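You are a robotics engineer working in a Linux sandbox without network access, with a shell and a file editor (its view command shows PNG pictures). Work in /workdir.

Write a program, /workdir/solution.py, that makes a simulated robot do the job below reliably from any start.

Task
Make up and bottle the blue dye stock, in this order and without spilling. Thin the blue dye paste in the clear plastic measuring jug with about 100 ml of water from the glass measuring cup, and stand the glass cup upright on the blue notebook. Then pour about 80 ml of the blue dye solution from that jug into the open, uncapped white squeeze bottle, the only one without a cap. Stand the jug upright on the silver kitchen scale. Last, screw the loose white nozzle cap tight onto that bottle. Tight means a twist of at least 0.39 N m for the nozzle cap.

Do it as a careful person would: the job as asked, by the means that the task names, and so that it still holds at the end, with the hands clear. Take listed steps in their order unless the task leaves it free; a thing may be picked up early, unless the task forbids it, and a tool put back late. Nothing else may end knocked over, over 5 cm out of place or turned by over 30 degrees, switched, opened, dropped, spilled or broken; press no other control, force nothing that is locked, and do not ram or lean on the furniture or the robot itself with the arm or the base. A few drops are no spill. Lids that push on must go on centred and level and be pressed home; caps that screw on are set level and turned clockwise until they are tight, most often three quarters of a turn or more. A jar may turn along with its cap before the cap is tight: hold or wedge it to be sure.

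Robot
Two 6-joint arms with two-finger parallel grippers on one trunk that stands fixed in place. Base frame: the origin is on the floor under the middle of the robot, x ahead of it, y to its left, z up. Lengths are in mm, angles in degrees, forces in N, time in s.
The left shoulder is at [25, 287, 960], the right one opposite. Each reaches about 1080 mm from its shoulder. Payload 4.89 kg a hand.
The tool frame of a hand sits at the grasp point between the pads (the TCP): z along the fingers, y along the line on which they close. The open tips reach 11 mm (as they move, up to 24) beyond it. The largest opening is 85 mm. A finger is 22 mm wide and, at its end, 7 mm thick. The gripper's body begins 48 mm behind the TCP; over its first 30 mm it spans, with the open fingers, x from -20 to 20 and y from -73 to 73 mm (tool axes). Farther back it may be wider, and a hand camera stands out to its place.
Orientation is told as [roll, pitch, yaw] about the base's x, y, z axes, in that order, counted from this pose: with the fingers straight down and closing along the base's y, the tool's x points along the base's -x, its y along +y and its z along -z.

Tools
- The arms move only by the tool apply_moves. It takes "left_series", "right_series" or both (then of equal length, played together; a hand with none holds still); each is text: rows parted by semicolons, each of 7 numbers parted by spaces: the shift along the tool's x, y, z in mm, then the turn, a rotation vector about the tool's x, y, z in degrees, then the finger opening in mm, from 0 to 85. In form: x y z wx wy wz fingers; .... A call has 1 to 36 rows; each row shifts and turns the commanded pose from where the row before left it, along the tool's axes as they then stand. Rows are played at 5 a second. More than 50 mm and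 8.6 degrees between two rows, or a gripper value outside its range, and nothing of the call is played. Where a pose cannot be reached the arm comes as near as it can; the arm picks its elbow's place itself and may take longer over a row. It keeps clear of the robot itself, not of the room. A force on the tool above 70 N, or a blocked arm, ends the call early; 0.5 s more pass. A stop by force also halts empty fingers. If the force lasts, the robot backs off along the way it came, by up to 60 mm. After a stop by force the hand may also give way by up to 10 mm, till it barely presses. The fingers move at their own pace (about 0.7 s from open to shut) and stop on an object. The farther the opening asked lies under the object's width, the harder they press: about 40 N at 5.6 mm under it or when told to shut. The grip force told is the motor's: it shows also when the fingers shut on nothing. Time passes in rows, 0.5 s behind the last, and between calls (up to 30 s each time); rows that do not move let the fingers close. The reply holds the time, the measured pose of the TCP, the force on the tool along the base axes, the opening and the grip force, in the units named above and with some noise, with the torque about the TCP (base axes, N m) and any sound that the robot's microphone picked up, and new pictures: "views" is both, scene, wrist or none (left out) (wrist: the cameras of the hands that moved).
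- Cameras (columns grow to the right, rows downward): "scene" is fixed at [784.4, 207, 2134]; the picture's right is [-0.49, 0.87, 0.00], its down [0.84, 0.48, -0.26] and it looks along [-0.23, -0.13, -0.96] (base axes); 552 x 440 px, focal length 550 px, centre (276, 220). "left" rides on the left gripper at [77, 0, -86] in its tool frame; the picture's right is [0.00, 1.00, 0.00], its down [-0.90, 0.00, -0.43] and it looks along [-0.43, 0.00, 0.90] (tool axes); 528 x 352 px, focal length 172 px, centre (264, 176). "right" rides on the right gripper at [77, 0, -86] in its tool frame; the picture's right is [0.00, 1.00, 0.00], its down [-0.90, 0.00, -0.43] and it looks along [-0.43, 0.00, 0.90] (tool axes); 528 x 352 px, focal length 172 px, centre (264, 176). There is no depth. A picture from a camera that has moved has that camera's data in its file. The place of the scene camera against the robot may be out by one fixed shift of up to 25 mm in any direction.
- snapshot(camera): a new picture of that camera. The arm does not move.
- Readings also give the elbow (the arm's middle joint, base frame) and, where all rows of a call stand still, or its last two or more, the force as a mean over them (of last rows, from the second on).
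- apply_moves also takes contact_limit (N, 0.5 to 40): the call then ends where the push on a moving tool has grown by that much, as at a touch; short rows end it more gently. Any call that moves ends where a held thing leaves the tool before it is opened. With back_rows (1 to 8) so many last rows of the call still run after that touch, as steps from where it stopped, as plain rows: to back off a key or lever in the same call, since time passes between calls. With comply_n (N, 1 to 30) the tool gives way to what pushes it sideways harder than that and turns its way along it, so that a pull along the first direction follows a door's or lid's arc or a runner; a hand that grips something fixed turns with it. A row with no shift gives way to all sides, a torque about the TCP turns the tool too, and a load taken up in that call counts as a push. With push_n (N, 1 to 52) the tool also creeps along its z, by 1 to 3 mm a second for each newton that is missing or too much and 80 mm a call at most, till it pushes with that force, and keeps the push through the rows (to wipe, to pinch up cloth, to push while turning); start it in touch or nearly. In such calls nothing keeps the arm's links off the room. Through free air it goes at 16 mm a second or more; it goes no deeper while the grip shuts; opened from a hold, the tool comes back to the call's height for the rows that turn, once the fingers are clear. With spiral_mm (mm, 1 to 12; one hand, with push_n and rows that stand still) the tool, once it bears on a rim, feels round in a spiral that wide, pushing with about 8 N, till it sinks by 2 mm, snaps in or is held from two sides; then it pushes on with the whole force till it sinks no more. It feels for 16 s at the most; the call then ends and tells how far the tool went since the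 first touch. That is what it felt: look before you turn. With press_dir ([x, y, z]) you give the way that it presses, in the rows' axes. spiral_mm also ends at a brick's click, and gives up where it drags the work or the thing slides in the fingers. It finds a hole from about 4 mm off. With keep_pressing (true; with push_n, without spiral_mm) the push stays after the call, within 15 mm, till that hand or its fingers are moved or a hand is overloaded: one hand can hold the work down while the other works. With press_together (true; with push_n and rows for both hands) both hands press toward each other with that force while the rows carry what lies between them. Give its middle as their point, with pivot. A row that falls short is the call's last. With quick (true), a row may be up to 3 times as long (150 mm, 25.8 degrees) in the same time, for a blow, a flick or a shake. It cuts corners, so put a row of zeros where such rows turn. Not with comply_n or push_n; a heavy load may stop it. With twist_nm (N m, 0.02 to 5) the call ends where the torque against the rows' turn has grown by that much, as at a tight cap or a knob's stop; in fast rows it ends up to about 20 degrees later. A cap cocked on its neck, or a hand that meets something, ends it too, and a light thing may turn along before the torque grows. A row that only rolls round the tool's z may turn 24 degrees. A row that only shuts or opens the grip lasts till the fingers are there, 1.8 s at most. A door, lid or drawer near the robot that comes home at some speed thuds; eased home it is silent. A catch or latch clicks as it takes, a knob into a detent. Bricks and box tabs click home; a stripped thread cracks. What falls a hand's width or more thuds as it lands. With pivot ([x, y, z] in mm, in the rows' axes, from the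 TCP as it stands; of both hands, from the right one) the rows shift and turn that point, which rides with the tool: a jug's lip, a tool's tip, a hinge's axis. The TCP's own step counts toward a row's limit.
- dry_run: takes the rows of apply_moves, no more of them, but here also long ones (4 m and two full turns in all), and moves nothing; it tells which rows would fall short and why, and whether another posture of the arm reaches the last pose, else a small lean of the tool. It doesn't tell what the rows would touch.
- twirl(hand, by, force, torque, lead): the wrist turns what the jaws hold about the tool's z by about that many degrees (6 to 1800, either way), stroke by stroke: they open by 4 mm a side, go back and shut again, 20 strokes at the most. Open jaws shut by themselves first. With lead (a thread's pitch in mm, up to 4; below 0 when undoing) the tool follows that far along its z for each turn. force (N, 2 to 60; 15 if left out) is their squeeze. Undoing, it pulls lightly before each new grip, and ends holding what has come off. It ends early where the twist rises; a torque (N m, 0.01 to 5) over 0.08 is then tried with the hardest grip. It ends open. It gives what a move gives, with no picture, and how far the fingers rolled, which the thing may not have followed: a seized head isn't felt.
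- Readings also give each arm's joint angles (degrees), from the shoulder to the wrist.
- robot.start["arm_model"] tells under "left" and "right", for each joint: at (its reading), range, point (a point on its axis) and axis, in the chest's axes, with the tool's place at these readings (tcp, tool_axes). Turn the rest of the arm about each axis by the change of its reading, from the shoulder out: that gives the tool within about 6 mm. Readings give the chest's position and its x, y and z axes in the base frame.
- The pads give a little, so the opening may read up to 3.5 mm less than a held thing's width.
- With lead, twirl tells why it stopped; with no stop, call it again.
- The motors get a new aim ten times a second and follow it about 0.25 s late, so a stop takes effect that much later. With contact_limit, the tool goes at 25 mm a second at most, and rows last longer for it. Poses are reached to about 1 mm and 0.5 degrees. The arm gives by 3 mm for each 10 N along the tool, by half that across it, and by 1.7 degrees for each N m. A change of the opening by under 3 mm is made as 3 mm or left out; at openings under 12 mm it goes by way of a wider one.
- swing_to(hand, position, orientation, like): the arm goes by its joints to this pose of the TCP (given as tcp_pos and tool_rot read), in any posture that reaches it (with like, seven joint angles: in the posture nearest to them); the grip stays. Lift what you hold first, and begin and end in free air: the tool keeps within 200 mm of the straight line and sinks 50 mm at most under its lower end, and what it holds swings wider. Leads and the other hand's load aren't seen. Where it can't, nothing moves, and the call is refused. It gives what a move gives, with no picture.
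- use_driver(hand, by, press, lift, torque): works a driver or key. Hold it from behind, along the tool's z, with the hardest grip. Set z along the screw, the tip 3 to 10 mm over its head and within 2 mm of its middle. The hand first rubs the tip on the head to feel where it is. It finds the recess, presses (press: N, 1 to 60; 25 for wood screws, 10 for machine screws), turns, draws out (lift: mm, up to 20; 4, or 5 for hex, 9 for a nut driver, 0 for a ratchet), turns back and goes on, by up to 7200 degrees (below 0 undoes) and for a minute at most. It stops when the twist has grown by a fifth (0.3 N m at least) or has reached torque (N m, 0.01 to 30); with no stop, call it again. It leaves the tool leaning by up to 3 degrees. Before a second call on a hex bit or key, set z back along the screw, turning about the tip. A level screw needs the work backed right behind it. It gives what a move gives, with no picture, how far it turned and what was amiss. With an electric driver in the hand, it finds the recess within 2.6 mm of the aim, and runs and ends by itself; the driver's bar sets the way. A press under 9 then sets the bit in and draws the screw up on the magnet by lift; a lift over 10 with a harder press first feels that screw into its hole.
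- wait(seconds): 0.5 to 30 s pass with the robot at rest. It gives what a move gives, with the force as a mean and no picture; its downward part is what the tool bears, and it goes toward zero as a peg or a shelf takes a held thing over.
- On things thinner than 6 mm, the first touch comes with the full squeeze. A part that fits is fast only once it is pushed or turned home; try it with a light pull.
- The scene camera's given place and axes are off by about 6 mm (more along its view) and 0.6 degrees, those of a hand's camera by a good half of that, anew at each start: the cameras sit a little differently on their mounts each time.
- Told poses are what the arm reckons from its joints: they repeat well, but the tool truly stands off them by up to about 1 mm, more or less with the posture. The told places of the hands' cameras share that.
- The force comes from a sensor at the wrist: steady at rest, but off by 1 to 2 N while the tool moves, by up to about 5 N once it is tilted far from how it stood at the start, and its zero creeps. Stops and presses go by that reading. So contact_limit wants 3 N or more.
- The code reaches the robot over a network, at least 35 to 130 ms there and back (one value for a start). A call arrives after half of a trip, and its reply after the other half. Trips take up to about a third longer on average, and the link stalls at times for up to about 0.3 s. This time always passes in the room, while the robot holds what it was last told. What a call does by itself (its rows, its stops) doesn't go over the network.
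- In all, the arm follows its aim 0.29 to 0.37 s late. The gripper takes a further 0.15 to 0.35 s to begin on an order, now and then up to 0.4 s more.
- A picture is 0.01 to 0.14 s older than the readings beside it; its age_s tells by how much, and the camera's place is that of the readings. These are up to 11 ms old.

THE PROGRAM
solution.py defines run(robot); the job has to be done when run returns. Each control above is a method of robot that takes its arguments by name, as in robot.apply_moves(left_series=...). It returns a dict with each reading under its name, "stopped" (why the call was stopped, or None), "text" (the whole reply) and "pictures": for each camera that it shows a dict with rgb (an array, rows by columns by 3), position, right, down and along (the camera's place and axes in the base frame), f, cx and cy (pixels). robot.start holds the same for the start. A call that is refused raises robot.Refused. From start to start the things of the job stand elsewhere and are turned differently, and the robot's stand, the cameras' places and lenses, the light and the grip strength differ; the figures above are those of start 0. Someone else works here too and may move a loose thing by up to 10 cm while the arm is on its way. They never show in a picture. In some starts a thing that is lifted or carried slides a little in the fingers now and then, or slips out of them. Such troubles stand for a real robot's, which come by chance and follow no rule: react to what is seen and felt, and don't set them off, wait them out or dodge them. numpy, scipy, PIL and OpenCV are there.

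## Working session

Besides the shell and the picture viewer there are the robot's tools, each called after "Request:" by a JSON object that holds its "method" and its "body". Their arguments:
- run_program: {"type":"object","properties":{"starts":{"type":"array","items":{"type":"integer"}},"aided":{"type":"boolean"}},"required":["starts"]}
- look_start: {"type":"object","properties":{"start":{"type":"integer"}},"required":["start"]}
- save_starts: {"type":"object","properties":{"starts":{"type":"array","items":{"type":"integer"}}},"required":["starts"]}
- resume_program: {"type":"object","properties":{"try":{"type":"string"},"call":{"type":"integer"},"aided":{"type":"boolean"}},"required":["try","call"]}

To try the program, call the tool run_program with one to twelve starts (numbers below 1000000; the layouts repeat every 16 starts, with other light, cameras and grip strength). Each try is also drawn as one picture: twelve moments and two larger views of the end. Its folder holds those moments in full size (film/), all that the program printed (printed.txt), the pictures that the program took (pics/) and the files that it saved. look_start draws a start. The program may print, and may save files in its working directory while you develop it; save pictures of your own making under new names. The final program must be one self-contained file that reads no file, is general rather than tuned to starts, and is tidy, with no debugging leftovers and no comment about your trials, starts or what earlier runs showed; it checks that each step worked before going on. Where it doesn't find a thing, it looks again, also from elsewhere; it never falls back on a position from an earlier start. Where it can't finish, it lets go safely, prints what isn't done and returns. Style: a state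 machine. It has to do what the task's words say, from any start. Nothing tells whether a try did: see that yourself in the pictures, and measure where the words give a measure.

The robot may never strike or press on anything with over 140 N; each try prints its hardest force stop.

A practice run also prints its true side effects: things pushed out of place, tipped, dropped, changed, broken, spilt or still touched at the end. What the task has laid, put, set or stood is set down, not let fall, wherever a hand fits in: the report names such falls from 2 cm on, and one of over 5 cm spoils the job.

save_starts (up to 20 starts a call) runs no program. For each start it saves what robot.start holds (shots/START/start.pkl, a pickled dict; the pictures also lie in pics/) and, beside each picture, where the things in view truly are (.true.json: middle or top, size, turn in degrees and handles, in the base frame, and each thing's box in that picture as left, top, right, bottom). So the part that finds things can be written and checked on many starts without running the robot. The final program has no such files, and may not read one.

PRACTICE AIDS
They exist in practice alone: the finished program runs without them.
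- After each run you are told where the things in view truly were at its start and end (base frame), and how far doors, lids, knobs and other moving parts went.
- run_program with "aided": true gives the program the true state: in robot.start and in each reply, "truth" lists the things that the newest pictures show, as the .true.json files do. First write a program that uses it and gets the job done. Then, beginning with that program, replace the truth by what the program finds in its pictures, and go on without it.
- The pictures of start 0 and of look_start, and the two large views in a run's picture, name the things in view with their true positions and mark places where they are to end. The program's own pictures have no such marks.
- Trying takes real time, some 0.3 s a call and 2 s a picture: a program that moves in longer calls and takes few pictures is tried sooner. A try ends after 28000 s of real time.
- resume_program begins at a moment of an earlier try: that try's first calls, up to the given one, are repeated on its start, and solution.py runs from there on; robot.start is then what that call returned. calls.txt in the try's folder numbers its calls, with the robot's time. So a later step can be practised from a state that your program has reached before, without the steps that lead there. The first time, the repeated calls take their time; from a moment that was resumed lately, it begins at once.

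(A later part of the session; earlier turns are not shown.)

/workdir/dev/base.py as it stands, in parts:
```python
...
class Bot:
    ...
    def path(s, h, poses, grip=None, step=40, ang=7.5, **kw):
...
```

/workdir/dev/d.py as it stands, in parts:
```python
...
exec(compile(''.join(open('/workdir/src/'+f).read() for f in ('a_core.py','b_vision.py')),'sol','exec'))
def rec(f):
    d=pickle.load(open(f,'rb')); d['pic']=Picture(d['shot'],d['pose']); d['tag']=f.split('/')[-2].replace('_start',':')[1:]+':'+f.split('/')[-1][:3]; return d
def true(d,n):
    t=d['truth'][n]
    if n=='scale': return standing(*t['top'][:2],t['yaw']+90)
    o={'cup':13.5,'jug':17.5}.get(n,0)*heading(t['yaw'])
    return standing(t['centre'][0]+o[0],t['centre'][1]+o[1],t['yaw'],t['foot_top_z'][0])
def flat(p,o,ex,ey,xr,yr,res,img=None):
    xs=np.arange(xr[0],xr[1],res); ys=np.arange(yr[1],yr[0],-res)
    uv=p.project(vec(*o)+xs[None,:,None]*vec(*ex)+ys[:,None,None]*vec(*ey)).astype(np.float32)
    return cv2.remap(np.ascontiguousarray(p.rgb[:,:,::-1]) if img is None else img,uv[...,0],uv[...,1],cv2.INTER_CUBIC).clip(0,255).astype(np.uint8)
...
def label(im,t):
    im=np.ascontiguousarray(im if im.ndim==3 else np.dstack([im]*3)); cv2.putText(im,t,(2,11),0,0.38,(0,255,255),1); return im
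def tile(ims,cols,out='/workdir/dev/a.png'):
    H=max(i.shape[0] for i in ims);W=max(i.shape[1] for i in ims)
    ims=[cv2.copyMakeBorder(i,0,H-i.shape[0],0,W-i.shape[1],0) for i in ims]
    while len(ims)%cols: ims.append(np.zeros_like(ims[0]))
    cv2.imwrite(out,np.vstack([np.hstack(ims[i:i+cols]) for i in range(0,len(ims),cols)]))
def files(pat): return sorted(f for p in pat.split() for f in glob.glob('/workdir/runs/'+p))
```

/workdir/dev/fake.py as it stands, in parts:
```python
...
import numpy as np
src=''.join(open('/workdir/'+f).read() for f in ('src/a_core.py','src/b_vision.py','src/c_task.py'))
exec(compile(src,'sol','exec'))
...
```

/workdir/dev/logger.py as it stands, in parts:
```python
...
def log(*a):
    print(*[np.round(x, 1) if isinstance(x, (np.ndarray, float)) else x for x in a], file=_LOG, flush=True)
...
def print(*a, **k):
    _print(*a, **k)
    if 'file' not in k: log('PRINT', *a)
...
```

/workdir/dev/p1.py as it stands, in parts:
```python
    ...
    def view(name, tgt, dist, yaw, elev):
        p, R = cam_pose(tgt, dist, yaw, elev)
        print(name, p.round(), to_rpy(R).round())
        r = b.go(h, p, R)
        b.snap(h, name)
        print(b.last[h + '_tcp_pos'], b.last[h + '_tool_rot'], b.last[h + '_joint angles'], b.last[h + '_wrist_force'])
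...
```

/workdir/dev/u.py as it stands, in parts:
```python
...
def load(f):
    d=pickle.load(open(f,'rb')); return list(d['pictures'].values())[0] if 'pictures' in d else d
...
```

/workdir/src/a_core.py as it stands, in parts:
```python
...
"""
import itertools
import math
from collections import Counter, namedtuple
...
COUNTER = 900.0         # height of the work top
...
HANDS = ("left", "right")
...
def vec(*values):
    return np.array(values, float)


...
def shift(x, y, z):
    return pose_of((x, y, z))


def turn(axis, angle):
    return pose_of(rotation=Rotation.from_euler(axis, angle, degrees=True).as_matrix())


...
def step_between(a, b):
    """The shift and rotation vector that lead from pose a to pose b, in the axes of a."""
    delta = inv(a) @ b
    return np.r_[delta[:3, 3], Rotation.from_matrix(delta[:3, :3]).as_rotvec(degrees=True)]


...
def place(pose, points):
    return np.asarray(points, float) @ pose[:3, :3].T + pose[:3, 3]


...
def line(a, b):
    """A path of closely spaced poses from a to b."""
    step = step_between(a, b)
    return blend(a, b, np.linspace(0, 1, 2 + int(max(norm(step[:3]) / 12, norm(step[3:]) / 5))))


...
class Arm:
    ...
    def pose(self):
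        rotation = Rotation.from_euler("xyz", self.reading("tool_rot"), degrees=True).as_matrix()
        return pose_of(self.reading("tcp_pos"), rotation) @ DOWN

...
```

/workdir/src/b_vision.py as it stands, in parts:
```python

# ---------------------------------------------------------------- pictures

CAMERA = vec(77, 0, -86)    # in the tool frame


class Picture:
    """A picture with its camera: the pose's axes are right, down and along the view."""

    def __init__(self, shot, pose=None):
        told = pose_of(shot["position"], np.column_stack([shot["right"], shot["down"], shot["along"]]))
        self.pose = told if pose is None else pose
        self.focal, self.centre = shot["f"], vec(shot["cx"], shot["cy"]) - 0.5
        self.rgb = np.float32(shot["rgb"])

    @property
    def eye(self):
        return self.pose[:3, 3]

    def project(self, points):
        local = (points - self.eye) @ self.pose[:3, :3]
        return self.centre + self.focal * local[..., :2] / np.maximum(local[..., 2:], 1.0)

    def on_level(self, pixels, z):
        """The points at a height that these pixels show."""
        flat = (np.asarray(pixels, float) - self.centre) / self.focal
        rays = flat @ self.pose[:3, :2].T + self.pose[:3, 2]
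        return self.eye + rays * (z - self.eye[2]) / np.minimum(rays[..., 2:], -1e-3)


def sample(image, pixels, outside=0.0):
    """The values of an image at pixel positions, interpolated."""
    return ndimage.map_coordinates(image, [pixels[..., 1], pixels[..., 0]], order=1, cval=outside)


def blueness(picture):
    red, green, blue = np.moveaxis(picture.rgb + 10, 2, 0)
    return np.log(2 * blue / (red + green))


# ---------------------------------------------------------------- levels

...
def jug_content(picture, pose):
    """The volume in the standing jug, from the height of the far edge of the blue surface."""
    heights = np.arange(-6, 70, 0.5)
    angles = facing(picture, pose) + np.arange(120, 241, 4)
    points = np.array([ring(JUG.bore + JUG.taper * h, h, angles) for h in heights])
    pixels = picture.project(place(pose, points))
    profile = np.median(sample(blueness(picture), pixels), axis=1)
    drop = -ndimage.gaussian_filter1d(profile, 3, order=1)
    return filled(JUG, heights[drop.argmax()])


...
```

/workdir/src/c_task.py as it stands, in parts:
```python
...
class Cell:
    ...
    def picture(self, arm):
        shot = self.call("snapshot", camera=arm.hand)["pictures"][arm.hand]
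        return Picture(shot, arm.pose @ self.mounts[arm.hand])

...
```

View /workdir/dev/a.png

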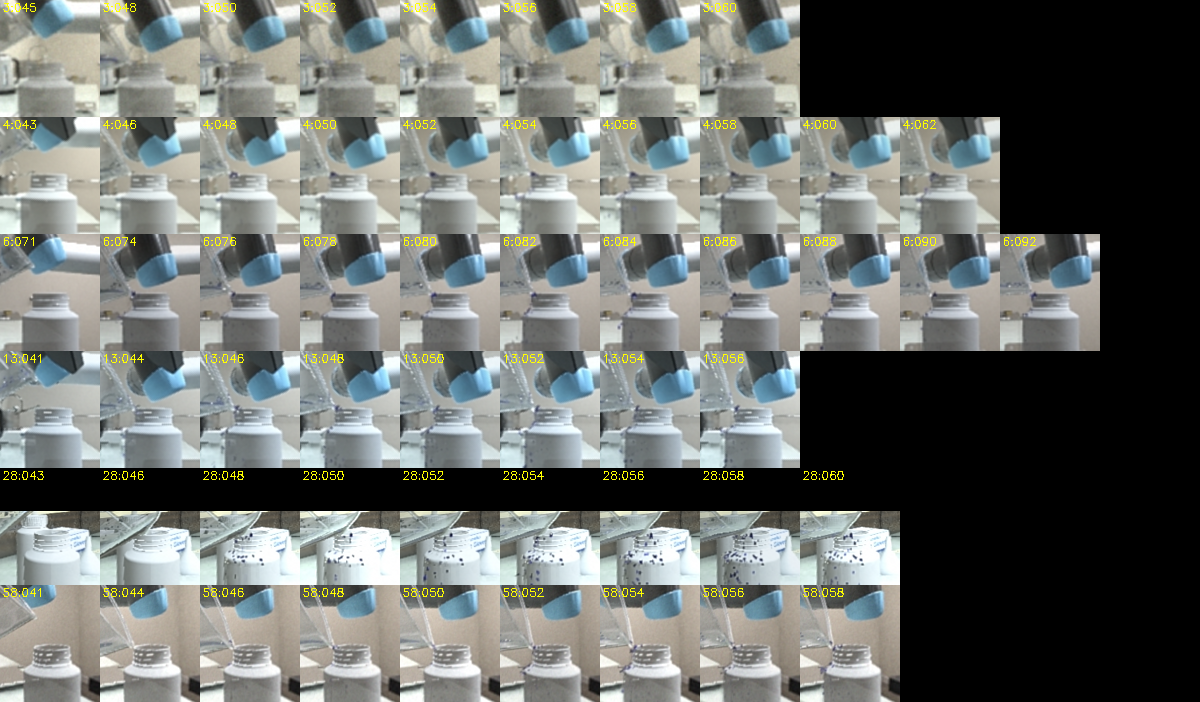

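```bash
cd /workdir && cat > /tmp/h.py <<'E'
import sys; sys.path.insert(0,'/workdir/dev')
from d import *
ims=[]
for r in ('010_start3','010_start13','010_start58','010_start28'):
    F=files(r+'/*right_fetch-take*.pkl'); 
    for f in F[:2]:
        d=rec(f); ims.append(label(np.uint8(d['pic'].rgb[:,:,::-1]),d['tag']))
tile(ims[:6],2)
ims=[]
for r in ('010_start3','010_start13','010_start58','010_start28'):
    for f in files(r+'/*right_pour-confirm*.pkl')[:1]+files(r+'/*right_fetch-take-conf*.pkl')[:1]:
        d=rec(f); J=true(d,'jug'); im=flat(d['pic'],J[:3,3],J[:3,0],(0,0,1),(-105,-35),(10,125),0.4)
        for z in range(20,125,20): cv2.line(im,(0,int((125-z)/.4)),(6,int((125-z)/.4)),(0,0,255))
        for x in (-100,-90,-80,-70): cv2.line(im,(int((x+105)/.4),280),(int((x+105)/.4),287),(0,0,255))
        ims.append(label(im,d['tag']))
tile(ims,8,'/workdir/dev/b.png')
E
python3 /tmp/h.py; ls runs/010_start3 | head -60 | tr '\n' ' '
```

```text
001_left_survey-overview.pkl 002_left_survey-overview.pkl 003_left_survey-overview.pkl 004_right_survey-overview.pkl 005_right_survey-overview.pkl 006_right_survey-overview.pkl 007_left_fetch-inspect.pkl 008_left_fetch-take-confirm.pkl 009_left_fetch-take-regauge.pkl 010_right_pour-inspect.pkl 011_right_pour-confirm.pkl 012_right_pour-confirm.pkl 013_right_pour.pkl 014_left_pour-regauge.pkl 015_left_pour-regauge.pkl 016_right_pour.pkl 017_left_pour-regauge.pkl 018_right_pour.pkl 019_left_pour-regauge.pkl 020_right_pour.pkl 021_left_pour-regauge.pkl 022_right_pour.pkl 023_left_pour-regauge.pkl 024_right_pour.pkl 025_left_pour-regauge.pkl 026_right_pour.pkl 027_left_pour-regauge.pkl 028_right_pour.pkl 029_left_pour-regauge.pkl 030_right_pour.pkl 031_left_pour-regauge.pkl 032_right_pour.pkl 033_left_pour-regauge.pkl 034_right_pour.pkl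 035_left_stand-confirm.pkl 036_left_stand-set_down-regauge.pkl 037_left_stand-set_down-regauge.pkl 038_left_stand-inspect.pkl 039_right_fetch-inspect.pkl 040_right_fetch-take-confirm.pkl 041_right_fetch-take-regauge.pkl 042_left_pour-inspect.pkl 043_left_pour-confirm.pkl 044_left_pour-confirm.pkl 045_left_pour.pkl 046_right_pour-regauge.pkl 047_right_pour-regauge.pkl 048_left_pour.pkl 049_right_pour-regauge.pkl 050_left_pour.pkl 051_right_pour-regauge.pkl 052_left_pour.pkl 053_right_pour-regauge.pkl 054_left_pour.pkl 055_right_pour-regauge.pkl 056_left_pour.pkl 057_right_pour-regauge.pkl 058_left_pour.pkl 059_right_pour-regauge.pkl 060_left_pour.pkl 
```

View /workdir/dev/a.png

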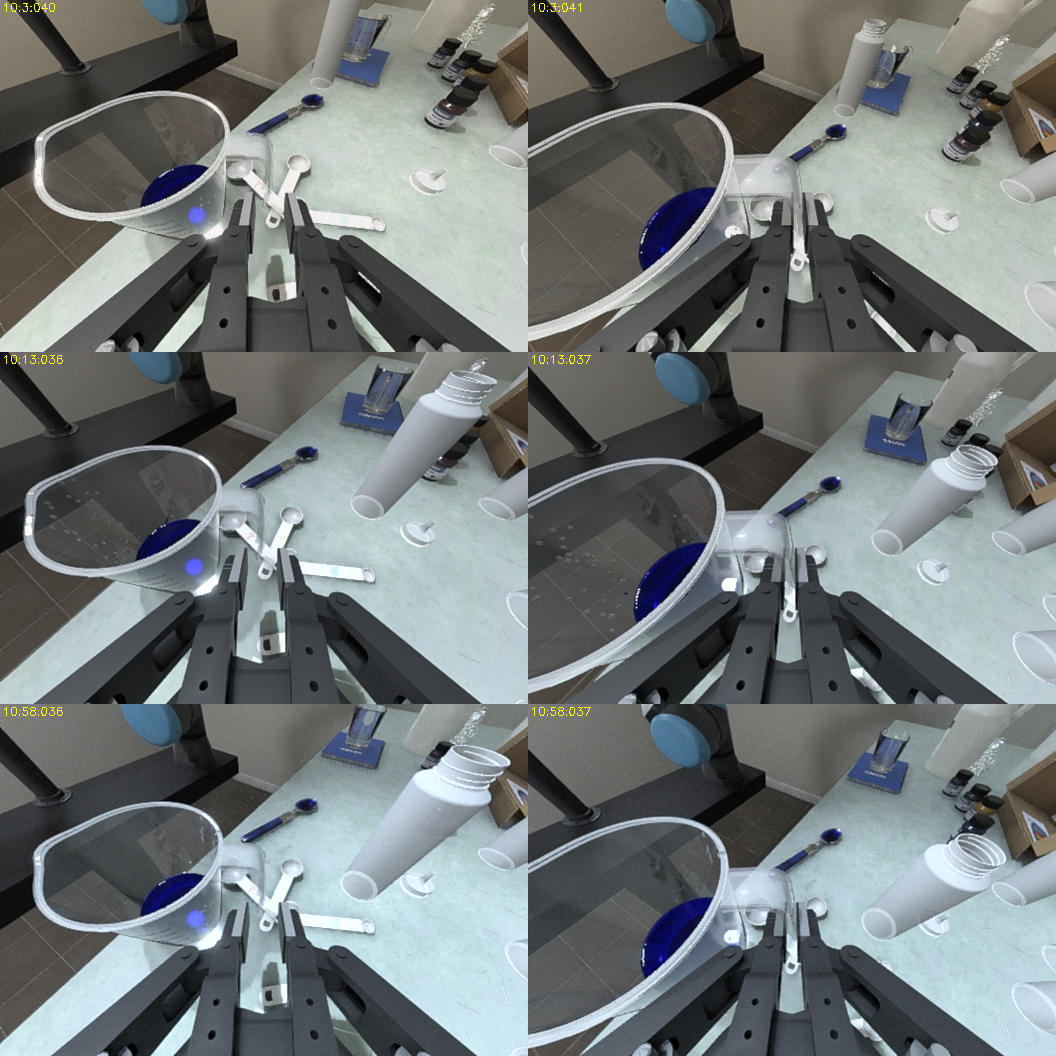

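View /workdir/dev/b.png

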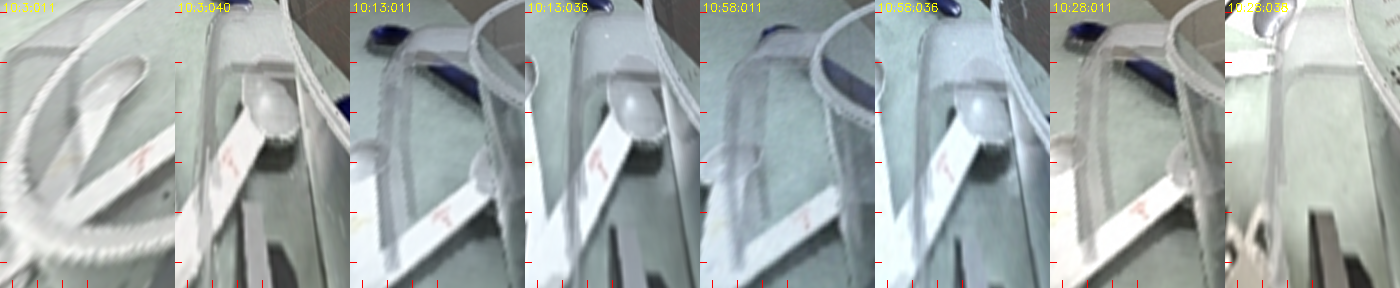

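```bash
cd /workdir && cat > /tmp/h.py <<'E'
import sys; sys.path.insert(0,'/workdir/dev')
from d import *
F=files(sys.argv[1]); tile([label(np.uint8(rec(f)['pic'].rgb[:,:,::-1]),rec(f)['tag']) for f in F],int(sys.argv[2]))
E
python3 /tmp/h.py '010_start6/*overview*' 2
```

```text
(no output)
```

View /workdir/dev/a.png

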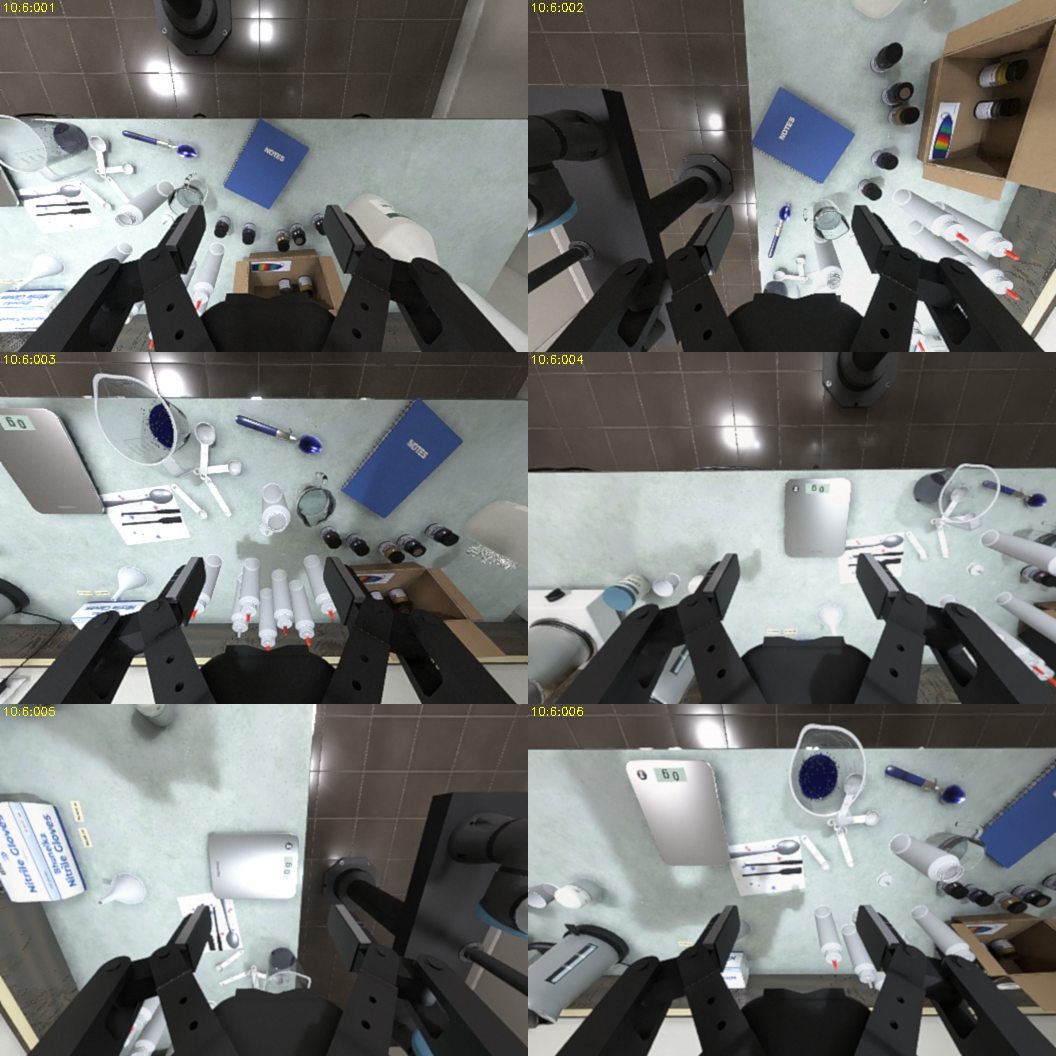

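```bash
cd /workdir && cat dev/fing.py | head -60
```

```text
import sys; sys.path.insert(0,'dev')
from ba import *
from base import from_rpy
from scipy.ndimage import map_coordinates, gaussian_filter
def edges(m):
    # segments (a, b, point on the dark side) in the tool frame, open fingers
    xn,xf,yi,yo,zt,zb,px,pz,py0,py1,vz=m
    S=[]
    for s in (1,-1):
        S+=[((xn,s*(yi+1),zt),(xn,s*(yo-1),zt),(0,0,-1)),
            ((xn-3,s*yi,zt),(xf+3,s*yi,zt),(0,s,0)),
            ((xf,s*yi,zt-3),(xf,s*yi,zb+3),(0,s,0)),
            ((px,s*(py0+1),pz),(px,s*(py1-1),pz),(0,0,-1)),
            ((px,s*1.5,pz-vz*(1-1.5/py0)),(px,s*(py0-1),pz-vz/py0),(0,0,-1))]
    X=[];T=[];D=[];I=[]
    for i,(a,b,d) in enumerate(S):
        n=[6,8,16,8,6][i%5]
        for t in np.linspace(0,1,n): X.append(V(*a)*(1-t)+V(*b)*t);T.append(V(*b)-V(*a));D.append(d);I.append(i)
    return np.array(X),np.array(T),np.array(D,float),np.array(I)
def toolcam(p,tcp,R):
    q=dict(p); q.update(position=R.T@(p['position']-tcp),right=R.T@p['right'],down=R.T@p['down'],along=R.T@p['along']); return q
def normals(c,X,T,D):
    uv=proj(c,X); t=proj(c,X+T*0.01)-uv; t/=np.linalg.norm(t,axis=1)[:,None]; n=np.column_stack([t[:,1],-t[:,0]])
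    n*=-np.sign(((proj(c,X+D)-uv)*n).sum(1))[:,None]; return uv,n
def find(g,uv,n,r):
    s=np.arange(-r,r+.01,0.25); Q=uv[:,None]+n[:,None]*s[None,:,None]
    f=lambda o: map_coordinates(g,[(Q+n[:,None]*o)[...,1],(Q+n[:,None]*o)[...,0]],order=3,prefilter=False)
    d=f(.5)-f(-.5); k=d.argmax(1).clip(1,len(s)-2); i=np.arange(len(k)); a,b,c=d[i,k-1],d[i,k],d[i,k+1]
    return uv+n*(s[k]+0.25*np.clip(0.5*(a-c)/(a-2*b+c-1e-9),-1,1))[:,None],b
if __name__=='__main__':
    cal=pickle.load(open('dev/cal.pkl','rb')); ims=[]
    m=V(11,-11,42.6,49.5,11,-26,14,-48,8,18,2)
    C=[]
    for (s,h),x in cal.items():
        for f in sorted(glob.glob(f'runs/003_start{s}/{h}_*.pkl'))[:6]:
            p=load(f); d=pickle.load(open(f'shots/{s}/start.pkl','rb'))
            c=toolcam(d['pictures'][h],V(*d[h+'_tcp_pos']),from_rpy(d[h+'_tool_rot'])); c['rgb']=p['rgb']
            C.append(((s,h),corrected(c,x),c))
    for k,c,c0 in C[::6]:
        im=cv2.resize(c['rgb'][185:330,160:370,::-1],None,fx=3.5,fy=3.5,interpolation=cv2.INTER_CUBIC)
        for u in proj(c,edges(m)[0]): cv2.circle(im,tuple(((u+.5-(160,185))*3.5).astype(int)),1,(0,0,255),-1)
        ims.append(im)
    tile(ims[:4],2,'dev/a.png')
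```

```bash
cd /workdir && python3 - <<'E'
p='src/b_vision.py'; s=open(p).read()
levels=s[s.index('# ---------------------------------------------------------------- levels'):]
new='''

# ---------------------------------------------------------------- pictures

CAMERA = vec(77, 0, -86)    # in the tool frame
NOMINAL_MOUNT = shift(*CAMERA) @ turn("y", -25.47) @ turn("z", 90)


class Picture:
    """A picture with its camera, whose axes are right, down and along the view.  Its layers hold the
    logarithms of brightness and of colour ratios, and NaN where something is in the way."""

    def __init__(self, shot, pose):
        self.pose, self.focal, self.centre = pose, shot["f"], vec(shot["cx"], shot["cy"]) - 0.5
        red, green, blue = np.moveaxis(cv2.GaussianBlur(np.float32(shot["rgb"]), (0, 0), 0.6) + 16, 2, 0)
        self.layers = {"bright": np.log((red + green + blue) / 3), "blue": np.log(2 * blue / (red + green)),
                       "white": np.log((red + blue) / (2 * green)), "red": np.log(2 * red / (green + blue))}

    @property
    def eye(self):
        return self.pose[:3, 3]

    def project(self, points):
        local = (points - self.eye) @ self.pose[:3, :3]
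        return self.centre + self.focal * local[..., :2] / np.maximum(local[..., 2:], 1.0)

    def sample(self, layer, pixels):
        """The values of a layer at rows of pixel positions."""
        return cv2.remap(self.layers[layer], np.float32(pixels), None, cv2.INTER_LINEAR, borderValue=math.nan)

    def hide(self, centres, radii):
        """Blank out what spheres may cover."""
        mask, depths = np.zeros(self.layers["bright"].shape, np.uint8), (centres - self.eye) @ self.pose[:3, 2]
        for pixel, radius, depth in zip(self.project(centres), radii, depths):
            if depth > 1.5 * radius:
                cv2.circle(mask, [int(v) for v in pixel], round(1.1 * self.focal * radius / depth), 1, -1)
        for layer in self.layers.values():
            layer[mask > 0] = np.nan


# A curve on a thing, and what a layer shows across it.  The taps weigh three samples: to the right of
# the curve, on it and to its left, width (mm) apart; a ring that runs anticlockwise has its inside to the left.
Curve = namedtuple("Curve", "points taps layer width weight signed", defaults=("bright", 0.0, 1.0, True))
MORE_INSIDE, LESS_INSIDE, RIDGE, GROOVE = (-1, 0, 1), (1, 0, -1), (-0.5, 1, -0.5), (0.5, -1, 0.5)
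CLEAR = {"bright": 0.08, "blue": 0.08, "white": 0.02, "red": 0.15}      # what counts as a clear contrast


def match(picture, curves, poses):
    """For each pose, how well the curves show in the picture (up to 1), and which share of them is in view."""
    total, seen = np.zeros((2, len(poses)))
    for curve in curves:
        points = curve.points @ poses[:, :3, :3].transpose(0, 2, 1) + poses[:, None, :3, 3]
        pixels = picture.project(points)
        normals = np.gradient(pixels, axis=1)[..., ::-1] * (1, -1)
        spacing = np.maximum(1.2, curve.width * picture.focal / norm(points - picture.eye, axis=2, keepdims=True))
        normals *= spacing / (norm(normals, axis=2, keepdims=True) + 1e-9)
        contrast = sum(tap * picture.sample(curve.layer, pixels + side * normals)
                       for side, tap in zip((-1, 0, 1), curve.taps) if tap)
        contrast = contrast / (np.abs(contrast) + CLEAR[curve.layer])
        total += curve.weight * np.nan_to_num(contrast if curve.signed else 1.25 * np.abs(contrast) - 0.25).mean(1)
        seen += curve.weight * np.isfinite(contrast).mean(1)
    weight = sum(curve.weight for curve in curves)
    return total / weight, seen / weight


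def nudges(steps):
    poses = np.tile(np.eye(4), (len(steps), 1, 1))
    poses[:, :3, :3], poses[:, :3, 3] = Rotation.from_rotvec(steps[:, 3:], degrees=True).as_matrix(), steps[:, :3]
    return poses


def climb(score, pose, spread, stiffness=0.0):
    """The pose with the highest score near a pose, and that score.  It is shifted and turned in its own
    axes by about the spread (six numbers); the stiffness draws it back toward where it began."""
    random, free = np.random.default_rng(0), np.flatnonzero(spread)
    mean, cover = np.zeros(len(free)), np.eye(len(free))
    for _ in range(4 + 3 * len(free)):
        draws = mean + random.standard_normal((60 * len(free), len(free))) @ np.linalg.cholesky(cover).T
        steps = np.zeros((len(draws), 6))
        steps[:, free] = draws
        poses = pose @ nudges(steps * spread)
        scores = score(poses) - stiffness * (draws ** 2).sum(1)
        best = draws[np.argsort(-scores)[:6 * len(free)]]
        mean, cover = best.mean(0), 0.15 * cover + (best - best.mean(0)).T @ (best - best.mean(0)) / len(best)
    return poses[scores.argmax()], scores.max()


def stroke(a, b, count=8):
    return np.linspace(a, b, count)


def finger_curves():
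    """Outlines of the open gripper against a bright ground, in the tool frame."""
    lines = [stroke((8.64, 48.5, 11.67), (8.64, 43.6, 11.67), 6), stroke((5.6, 42.63, 11.67), (-7.5, 42.63, 11.67)),
             stroke((-10.54, 42.63, 8.7), (-10.54, 42.63, -23), 16), stroke((11.05, 14.5, -47.88), (11.05, 8.8, -47.88)),
             stroke((11.05, 6.8, -48.15), (11.05, 1.5, -49.57), 6)]
    return [Curve(points * (1, side, 1), taps, weight=len(points))
            for points in lines for side, taps in ((1, LESS_INSIDE), (-1, MORE_INSIDE))]


def true_mount(pictures):
    """Where the camera sits on the hand, from the outline of the open fingers in its pictures."""
    mean = copy.copy(pictures[0])
    mean.pose, mean.layers = np.eye(4), {"bright": np.mean([np.exp(p.layers["bright"] / 2) for p in pictures], 0) / 60}
    curves, mount = finger_curves(), NOMINAL_MOUNT
    for spread in (vec(5, 5, 5, 0, 0, 0), vec(1.5, 1.5, 1.5, 0.3, 0.3, 0.3)):
        mount = climb(lambda mounts: match(mean, curves, inv(mounts))[0], mount, spread, 0.001)[0]
    return mount


'''
levels=levels.replace("sample(blueness(picture), ",'picture.sample("blue", ')
open(p,'w').write(new+levels)
p='src/a_core.py'; s=open(p).read()
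s=s.replace("import itertools\n","import copy\nimport itertools\n")
open(p,'w').write(s)
p='dev/d.py'; s=open(p).read()
s=s.replace("d['pic']=Picture(d['shot'],d['pose']);","d['pic']=Picture(d['shot'],d['tools'][d['cam']]@MOUNTS[f.split('/')[-2],d['cam']] if (f.split('/')[-2],d['cam']) in MOUNTS else d['pose']); d['pic'].rgb=np.float32(d['shot']['rgb']); d['run']=f.split('/')[-2];")
s=s.replace("def rec(f):","MOUNTS=pickle.load(open('/workdir/dev/mounts.pkl','rb')) if os.path.exists('/workdir/dev/mounts.pkl') else {}\ndef rec(f):")
open(p,'w').write(s)
E
cat > dev/calib.py <<'E'
import sys,time; sys.path.insert(0,'/workdir/dev')
from d import *
M=dict(MOUNTS)
for r in files(sys.argv[1]):
    for h in HANDS:
        D=[rec(f) for f in sorted(glob.glob(f'{r}/[0-9]*_{h}_*.pkl')) if 'overview' in f or 'inspect' in f]
        D=[d for d in D if d['openings'][h]>84]
        if not D: continue
        t=time.time(); m=true_mount([d['pic'] for d in D]); t=time.time()-t; M[r.split('/')[-1],h]=m
        out=[]
        for n in (3,4):
            m3=true_mount([d['pic'] for d in D[:n]]); P=np.array([[0,0,0],[50,0,150.]])
            out.append((place(m@inv(m3),P)-P).ravel())
        print(r[-9:],h[0],len(D),step_between(NOMINAL_MOUNT,m).round(2),'told',step_between(inv(D[0]['tools'][h])@D[0]['pose'],m)[:3],*out)
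pickle.dump(M,open('/workdir/dev/mounts.pkl','wb')); print(t)
E
python3 dev/calib.py '009* 010*'
```

```text
9_start12 l 7 [-0.6 -1.4  3.7  0.2  0.1  0.2] told [-0.4 -2.6  5.4] [ 0.  0. -0.  0. -0. -0.] [-0. -0. -0.  0. -0. -0.]
9_start12 r 5 [ 0.9  1.4  4.6 -0.   0.2 -0.2] told [1.  1.2 4.1] [-0.  -0.   0.   0.1 -0.  -0. ] [-0.  -0.   0.   0.1 -0.   0. ]
09_start2 l 7 [ 3.1 -0.3 -3.9  0.  -0.1 -0.1] told [ 3.5 -1.5 -2.2] [-0.1 -0.  -0.  -0.2 -0.2  0. ] [ 0.  -0.  -0.   0.1 -0.1 -0. ]
09_start2 r 5 [-2.  -1.3 -0.  -0.1 -0.   0. ] told [-2.1 -1.  -0.4] [ 0.  -0.   0.   0.1 -0.2 -0. ] [-0.  0.  0.  0. -0.  0.]
0_start13 l 11 [ 2.9  1.1  0.6  0.  -0.1 -0.2] told [3.2 0.1 1.9] [ 0.1  0.  -0.1  0.   0.1 -0.1] [ 0.1  0.  -0.1 -0.1  0.1 -0.1]
0_start13 r 6 [ 1.2 -0.6  4.1  0.1 -0.  -0.2] told [ 0.9 -0.4  4.2] [ 0.   0.  -0.  -0.1 -0.  -0. ] [ 0.  -0.  -0.   0.1 -0.1 -0. ]
0_start23 l 7 [-0.2 -0.2 -7.  -0.1 -0.1 -0.1] told [-0.3 -0.8 -6.6] [ 0.1  0.   0.   0.2  0.1 -0.1] [ 0.1  0.   0.   0.3  0.1 -0.1]
0_start23 r 6 [ 0.1  0.3  7.8  0.1 -0.1 -0.1] told [-0.   0.7  7.4] [-0.  -0.   0.  -0.1 -0.3  0. ] [-0.  -0.   0.   0.  -0.1  0. ]
0_start28 l 7 [-1.6  0.8 -6.   0.   0.1 -0. ] told [-1.6 -0.6 -4.7] [-0. -0.  0. -0.  0.  0.] [-0.1 -0.   0.  -0.1 -0.1  0. ]
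0_start28 r 11 [-0.7  0.9  4.  -0.  -0.  -0. ] told [-0.8  0.5  3.6] [-0.1 -0.1  0.1  0.1 -0.1  0. ] [-0.1 -0.   0.1  0.  -0.   0. ]
10_start3 l 7 [-3.7  3.5  1.3  0.1  0.1  0.3] told [-3.6  2.5  2.3] [ 0.1 -0.  -0.   0.1 -0.2 -0. ] [ 0.  -0.   0.   0.2 -0.1 -0. ]
10_start3 r 6 [-3.6  1.4  3.4 -0.1 -0.3 -0.1] told [-3.6  1.2  3.2] [ 0.1 -0.   0.   0.1 -0.2 -0. ] [ 0.  -0.  -0.  -0.1 -0.1  0. ]
0_start39 l 7 [ 2.8  0.6  4.6 -0.1 -0.1  0.1] told [ 3.  -0.7  6.4] [-0.1  0.  -0.1 -0.4  0.1  0.1] [ 0.1 -0.  -0.   0.2  0.  -0.1]
0_start39 r 11 [-0.3 -3.9 -7.4  0.2  0.1 -0.5] told [-0.2 -4.  -7.6] [ 0.4 -0.1  0.1  1.2 -0.7 -0.2] [ 0.4 -0.1  0.1  1.2 -0.6 -0.2]
10_start4 l 7 [-0.  -0.4 -1.6  0.3  0.1 -0.1] told [-0.3 -1.5  0.1] [ 0.1 -0.  -0.   0.3 -0.  -0.1] [ 0.1 -0.  -0.   0.1 -0.  -0. ]
10_start4 r 9 [ 2.5  4.  -6.9 -0.3 -0.2  0.2] told [ 2.1  4.  -7.3] [-0.2 -0.  -0.1 -0.9  0.1  0.1] [-0.  -0.  -0.1 -0.3  0.   0. ]
0_start58 l 7 [ 1.3  0.2 -1.3  0.2  0.1  0.2] told [ 1.1 -1.2  0.2] [ 0.1  0.1 -0.1  0.1  0.2 -0.1] [ 0.  0. -0.  0.  0. -0.]
0_start58 r 6 [ 0.2 -3.   0.6  0.   0.   0.2] told [ 0.4 -3.   0.3] [ 0.  -0.   0.   0.   0.1  0. ] [-0.  -0.   0.   0.1  0.   0. ]
10_start6 l 7 [-1.1 -0.  -1.1  0.2  0.2  0. ] told [-1.3 -0.5  0.4] [ 0.1 -0.  -0.1  0.3  0.1 -0.1] [ 0.1 -0.  -0.1  0.3  0.1 -0.1]
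10_start6 r 6 [-4.5  1.9 -2.6 -0.   0.   0.1] told [-4.7  1.7 -2.6] [ 0.  -0.  -0.  -0.1 -0.   0. ] [ 0.1 -0.  -0.1 -0.1 -0.1 -0. ]
0.3204629421234131
```

```bash
cd /workdir && cat >> dev/d.py <<'E'
_W={}
def world(run):
    """start poses of all things in a run (aided runs)"""
    if run not in _W:
        F=sorted(glob.glob(f'/workdir/runs/{run}/[0-9]*.pkl')); W={}
        for f in F:
            d=pickle.load(open(f,'rb'))
            for n in d['truth']:
                if n not in W: W[n]=true(d,n)
            if len(W)==6: break
        for n in W: W[n][2,3]=COUNTER
        _W[run]=W
    return _W[run]
def truth_of(d,n,f=''):
    T=world(d['run'])[n] if 'overview' in f or n not in d['truth'] else true(d,n)
    if n=='notebook': T[2,3]=COUNTER
    return T
E
sed -i "s/    if name not in d\['truth'\] or name not in d\['things'\]: continue/    if any(l and l[0]==name for l in d['loads'].values()): continue/; s/T=true(d,name)/T=truth_of(d,name,f)/" dev/crop.py
cat > dev/vs.sh <<'E'
#!/bin/sh
python3 -c "
import cv2,numpy as np; a,b=cv2.imread('/workdir/dev/a.png'),cv2.imread('/tmp/b.png'); w=max(a.shape[1],b.shape[1]); cv2.imwrite('/workdir/dev/a.png',np.vstack([cv2.copyMakeBorder(i,0,0,0,w-i.shape[1],0) for i in (a,b)]))"
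E
chmod +x dev/vs.sh
python3 dev/crop.py '007*/*take_cap-inspect* 008*/*take_cap-inspect* 010*/*fetch-inspect*' cap 10 40 0.5 8 16; O=/tmp/b.png python3 dev/crop.py '010*/00[3456]*overview*' cap 10 40 0.5 8 24; dev/vs.sh
```

```text
16
24
```

View /workdir/dev/a.png

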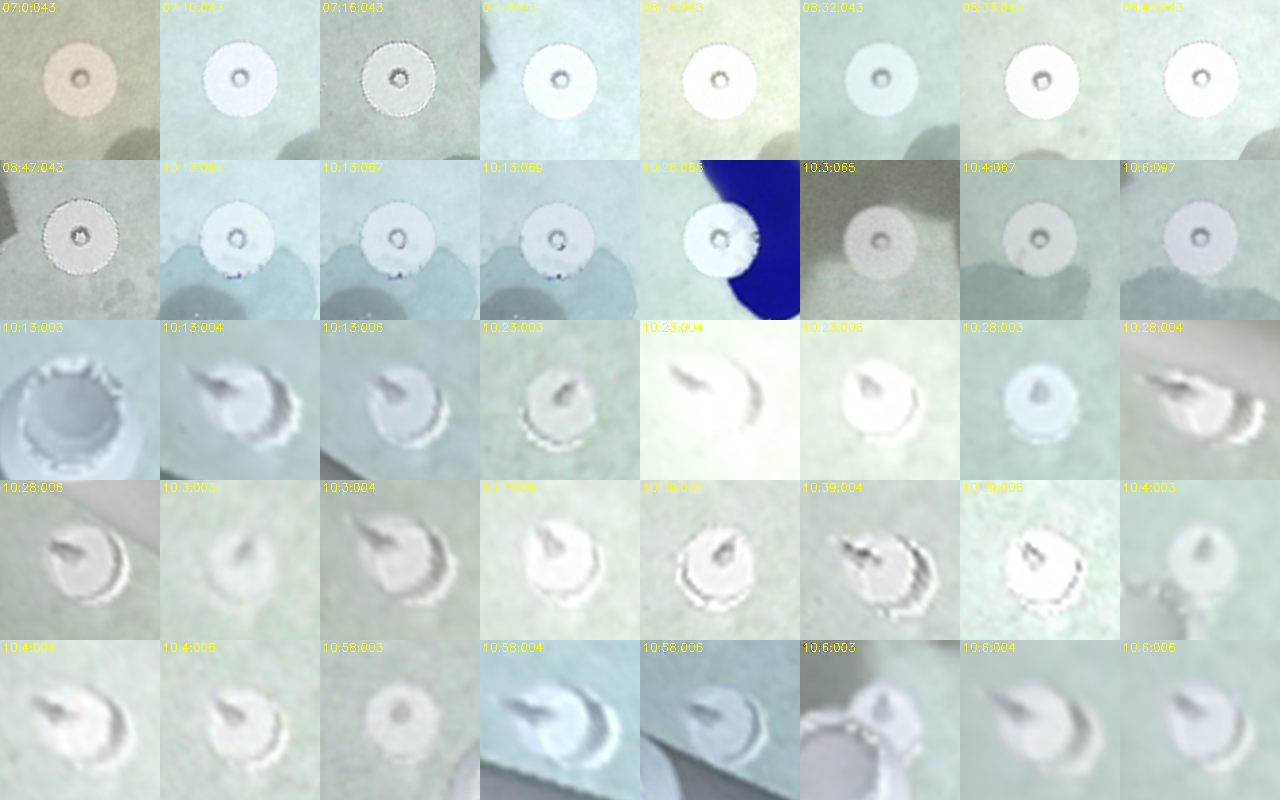

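```bash
cd /workdir && python3 dev/crop.py '007*/*dye-inspect* 008*/*dye-inspect* 010*/*pour-inspect* 010*/*seat_cap-inspect*' bottle 160 40 0.5 8 16; O=/tmp/b.png python3 dev/crop.py '010*/00[36]*overview* 010*/*seat_cap-confirm*' bottle 160 40 0.5 8 24; dev/vs.sh;  O=/tmp/b.png python3 dev/crop.py '007*/*water-inspect* 010*/*fetch-inspect* 010*/*stand-inspect* 010*/00[123]*overview*' cup 86 80 1 8 16; dev/vs.sh
```

```text
16
24
16
```

View /workdir/dev/a.png

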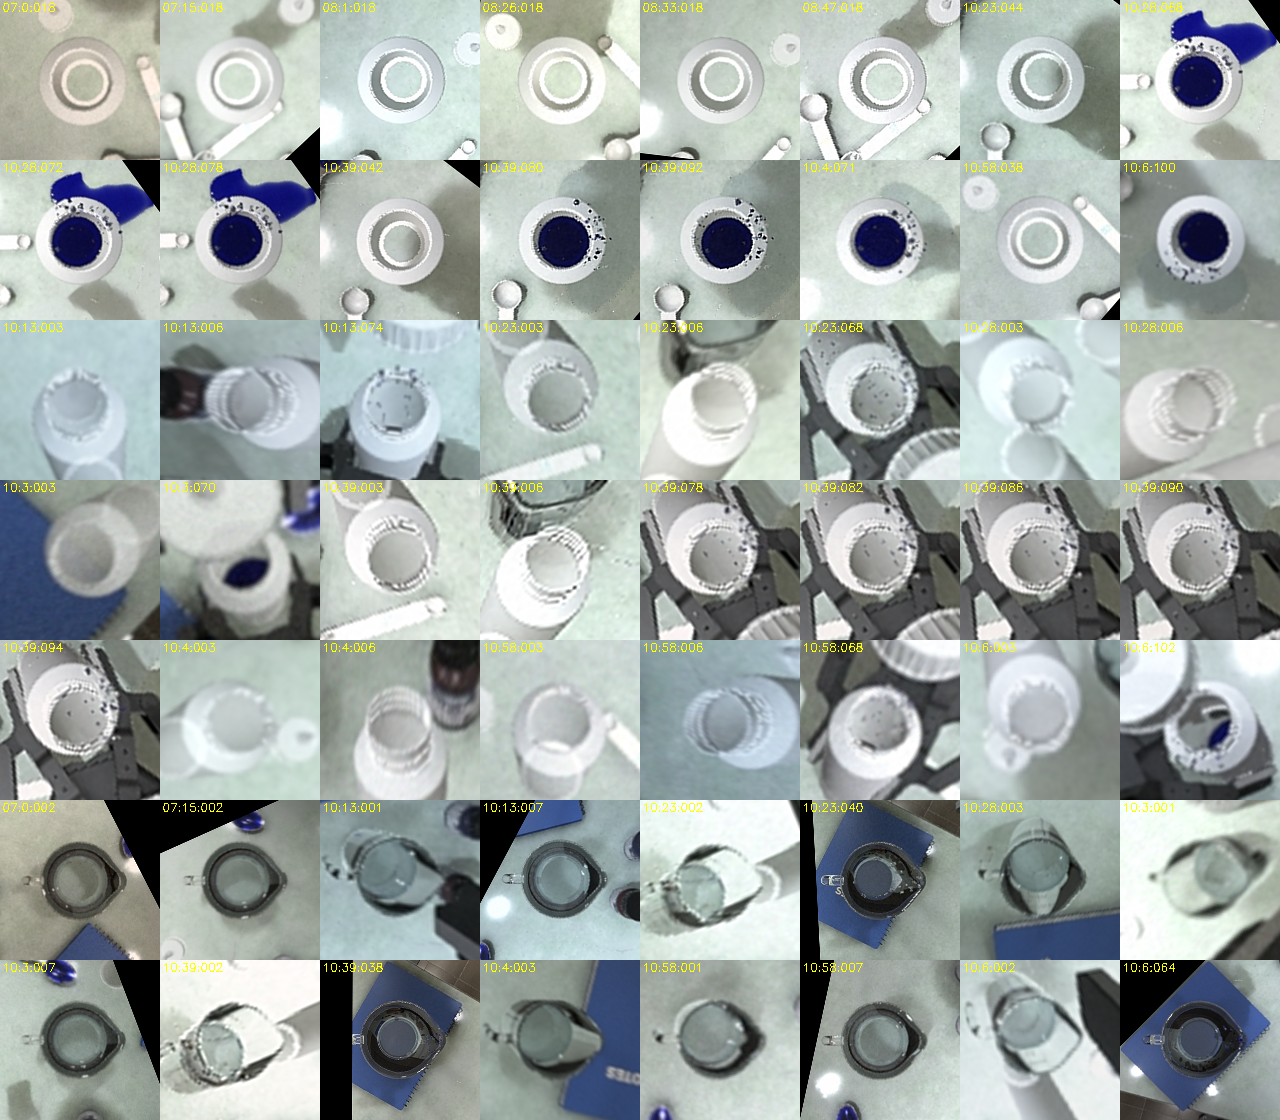

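```bash
cd /workdir && python3 dev/crop.py '007*/*water-inspect* 008*/*take_jug-inspect* 010*/*-inspect* 010*/00[36]*overview*' jug 112 100 1.25 8 16; O=/tmp/b.png python3 dev/crop.py '010*/00[456]*overview*' scale 18 150 1.875 8 16; dev/vs.sh; cat > /tmp/h2.py <<'E'
import sys; sys.path.insert(0,'/workdir/dev')
from d import *
F=files(sys.argv[1]); F=[F[i] for i in np.unique(np.linspace(0,len(F)-1,int(sys.argv[3])).astype(int))]; s=float(sys.argv[4])
tile([label(cv2.resize(np.uint8(rec(f)['pic'].rgb[:,:,::-1]),None,fx=s,fy=s,interpolation=cv2.INTER_AREA),rec(f)['tag']) for f in F],int(sys.argv[2]),os.environ.get('O','/workdir/dev/a.png'))
E
O=/workdir/dev/b.png python3 /tmp/h2.py '010_start23/009* 010_start23/03[1]*left* 010_start23/038* 010_start58/025*left* 010_start58/03*left_stand-confirm* 010_start58/0*right_stand-confirm* 010_start3/0*seat_cap-regauge* 010_start58/06*fetch-take*' 3 9 0.8
```

```text
16
16
```

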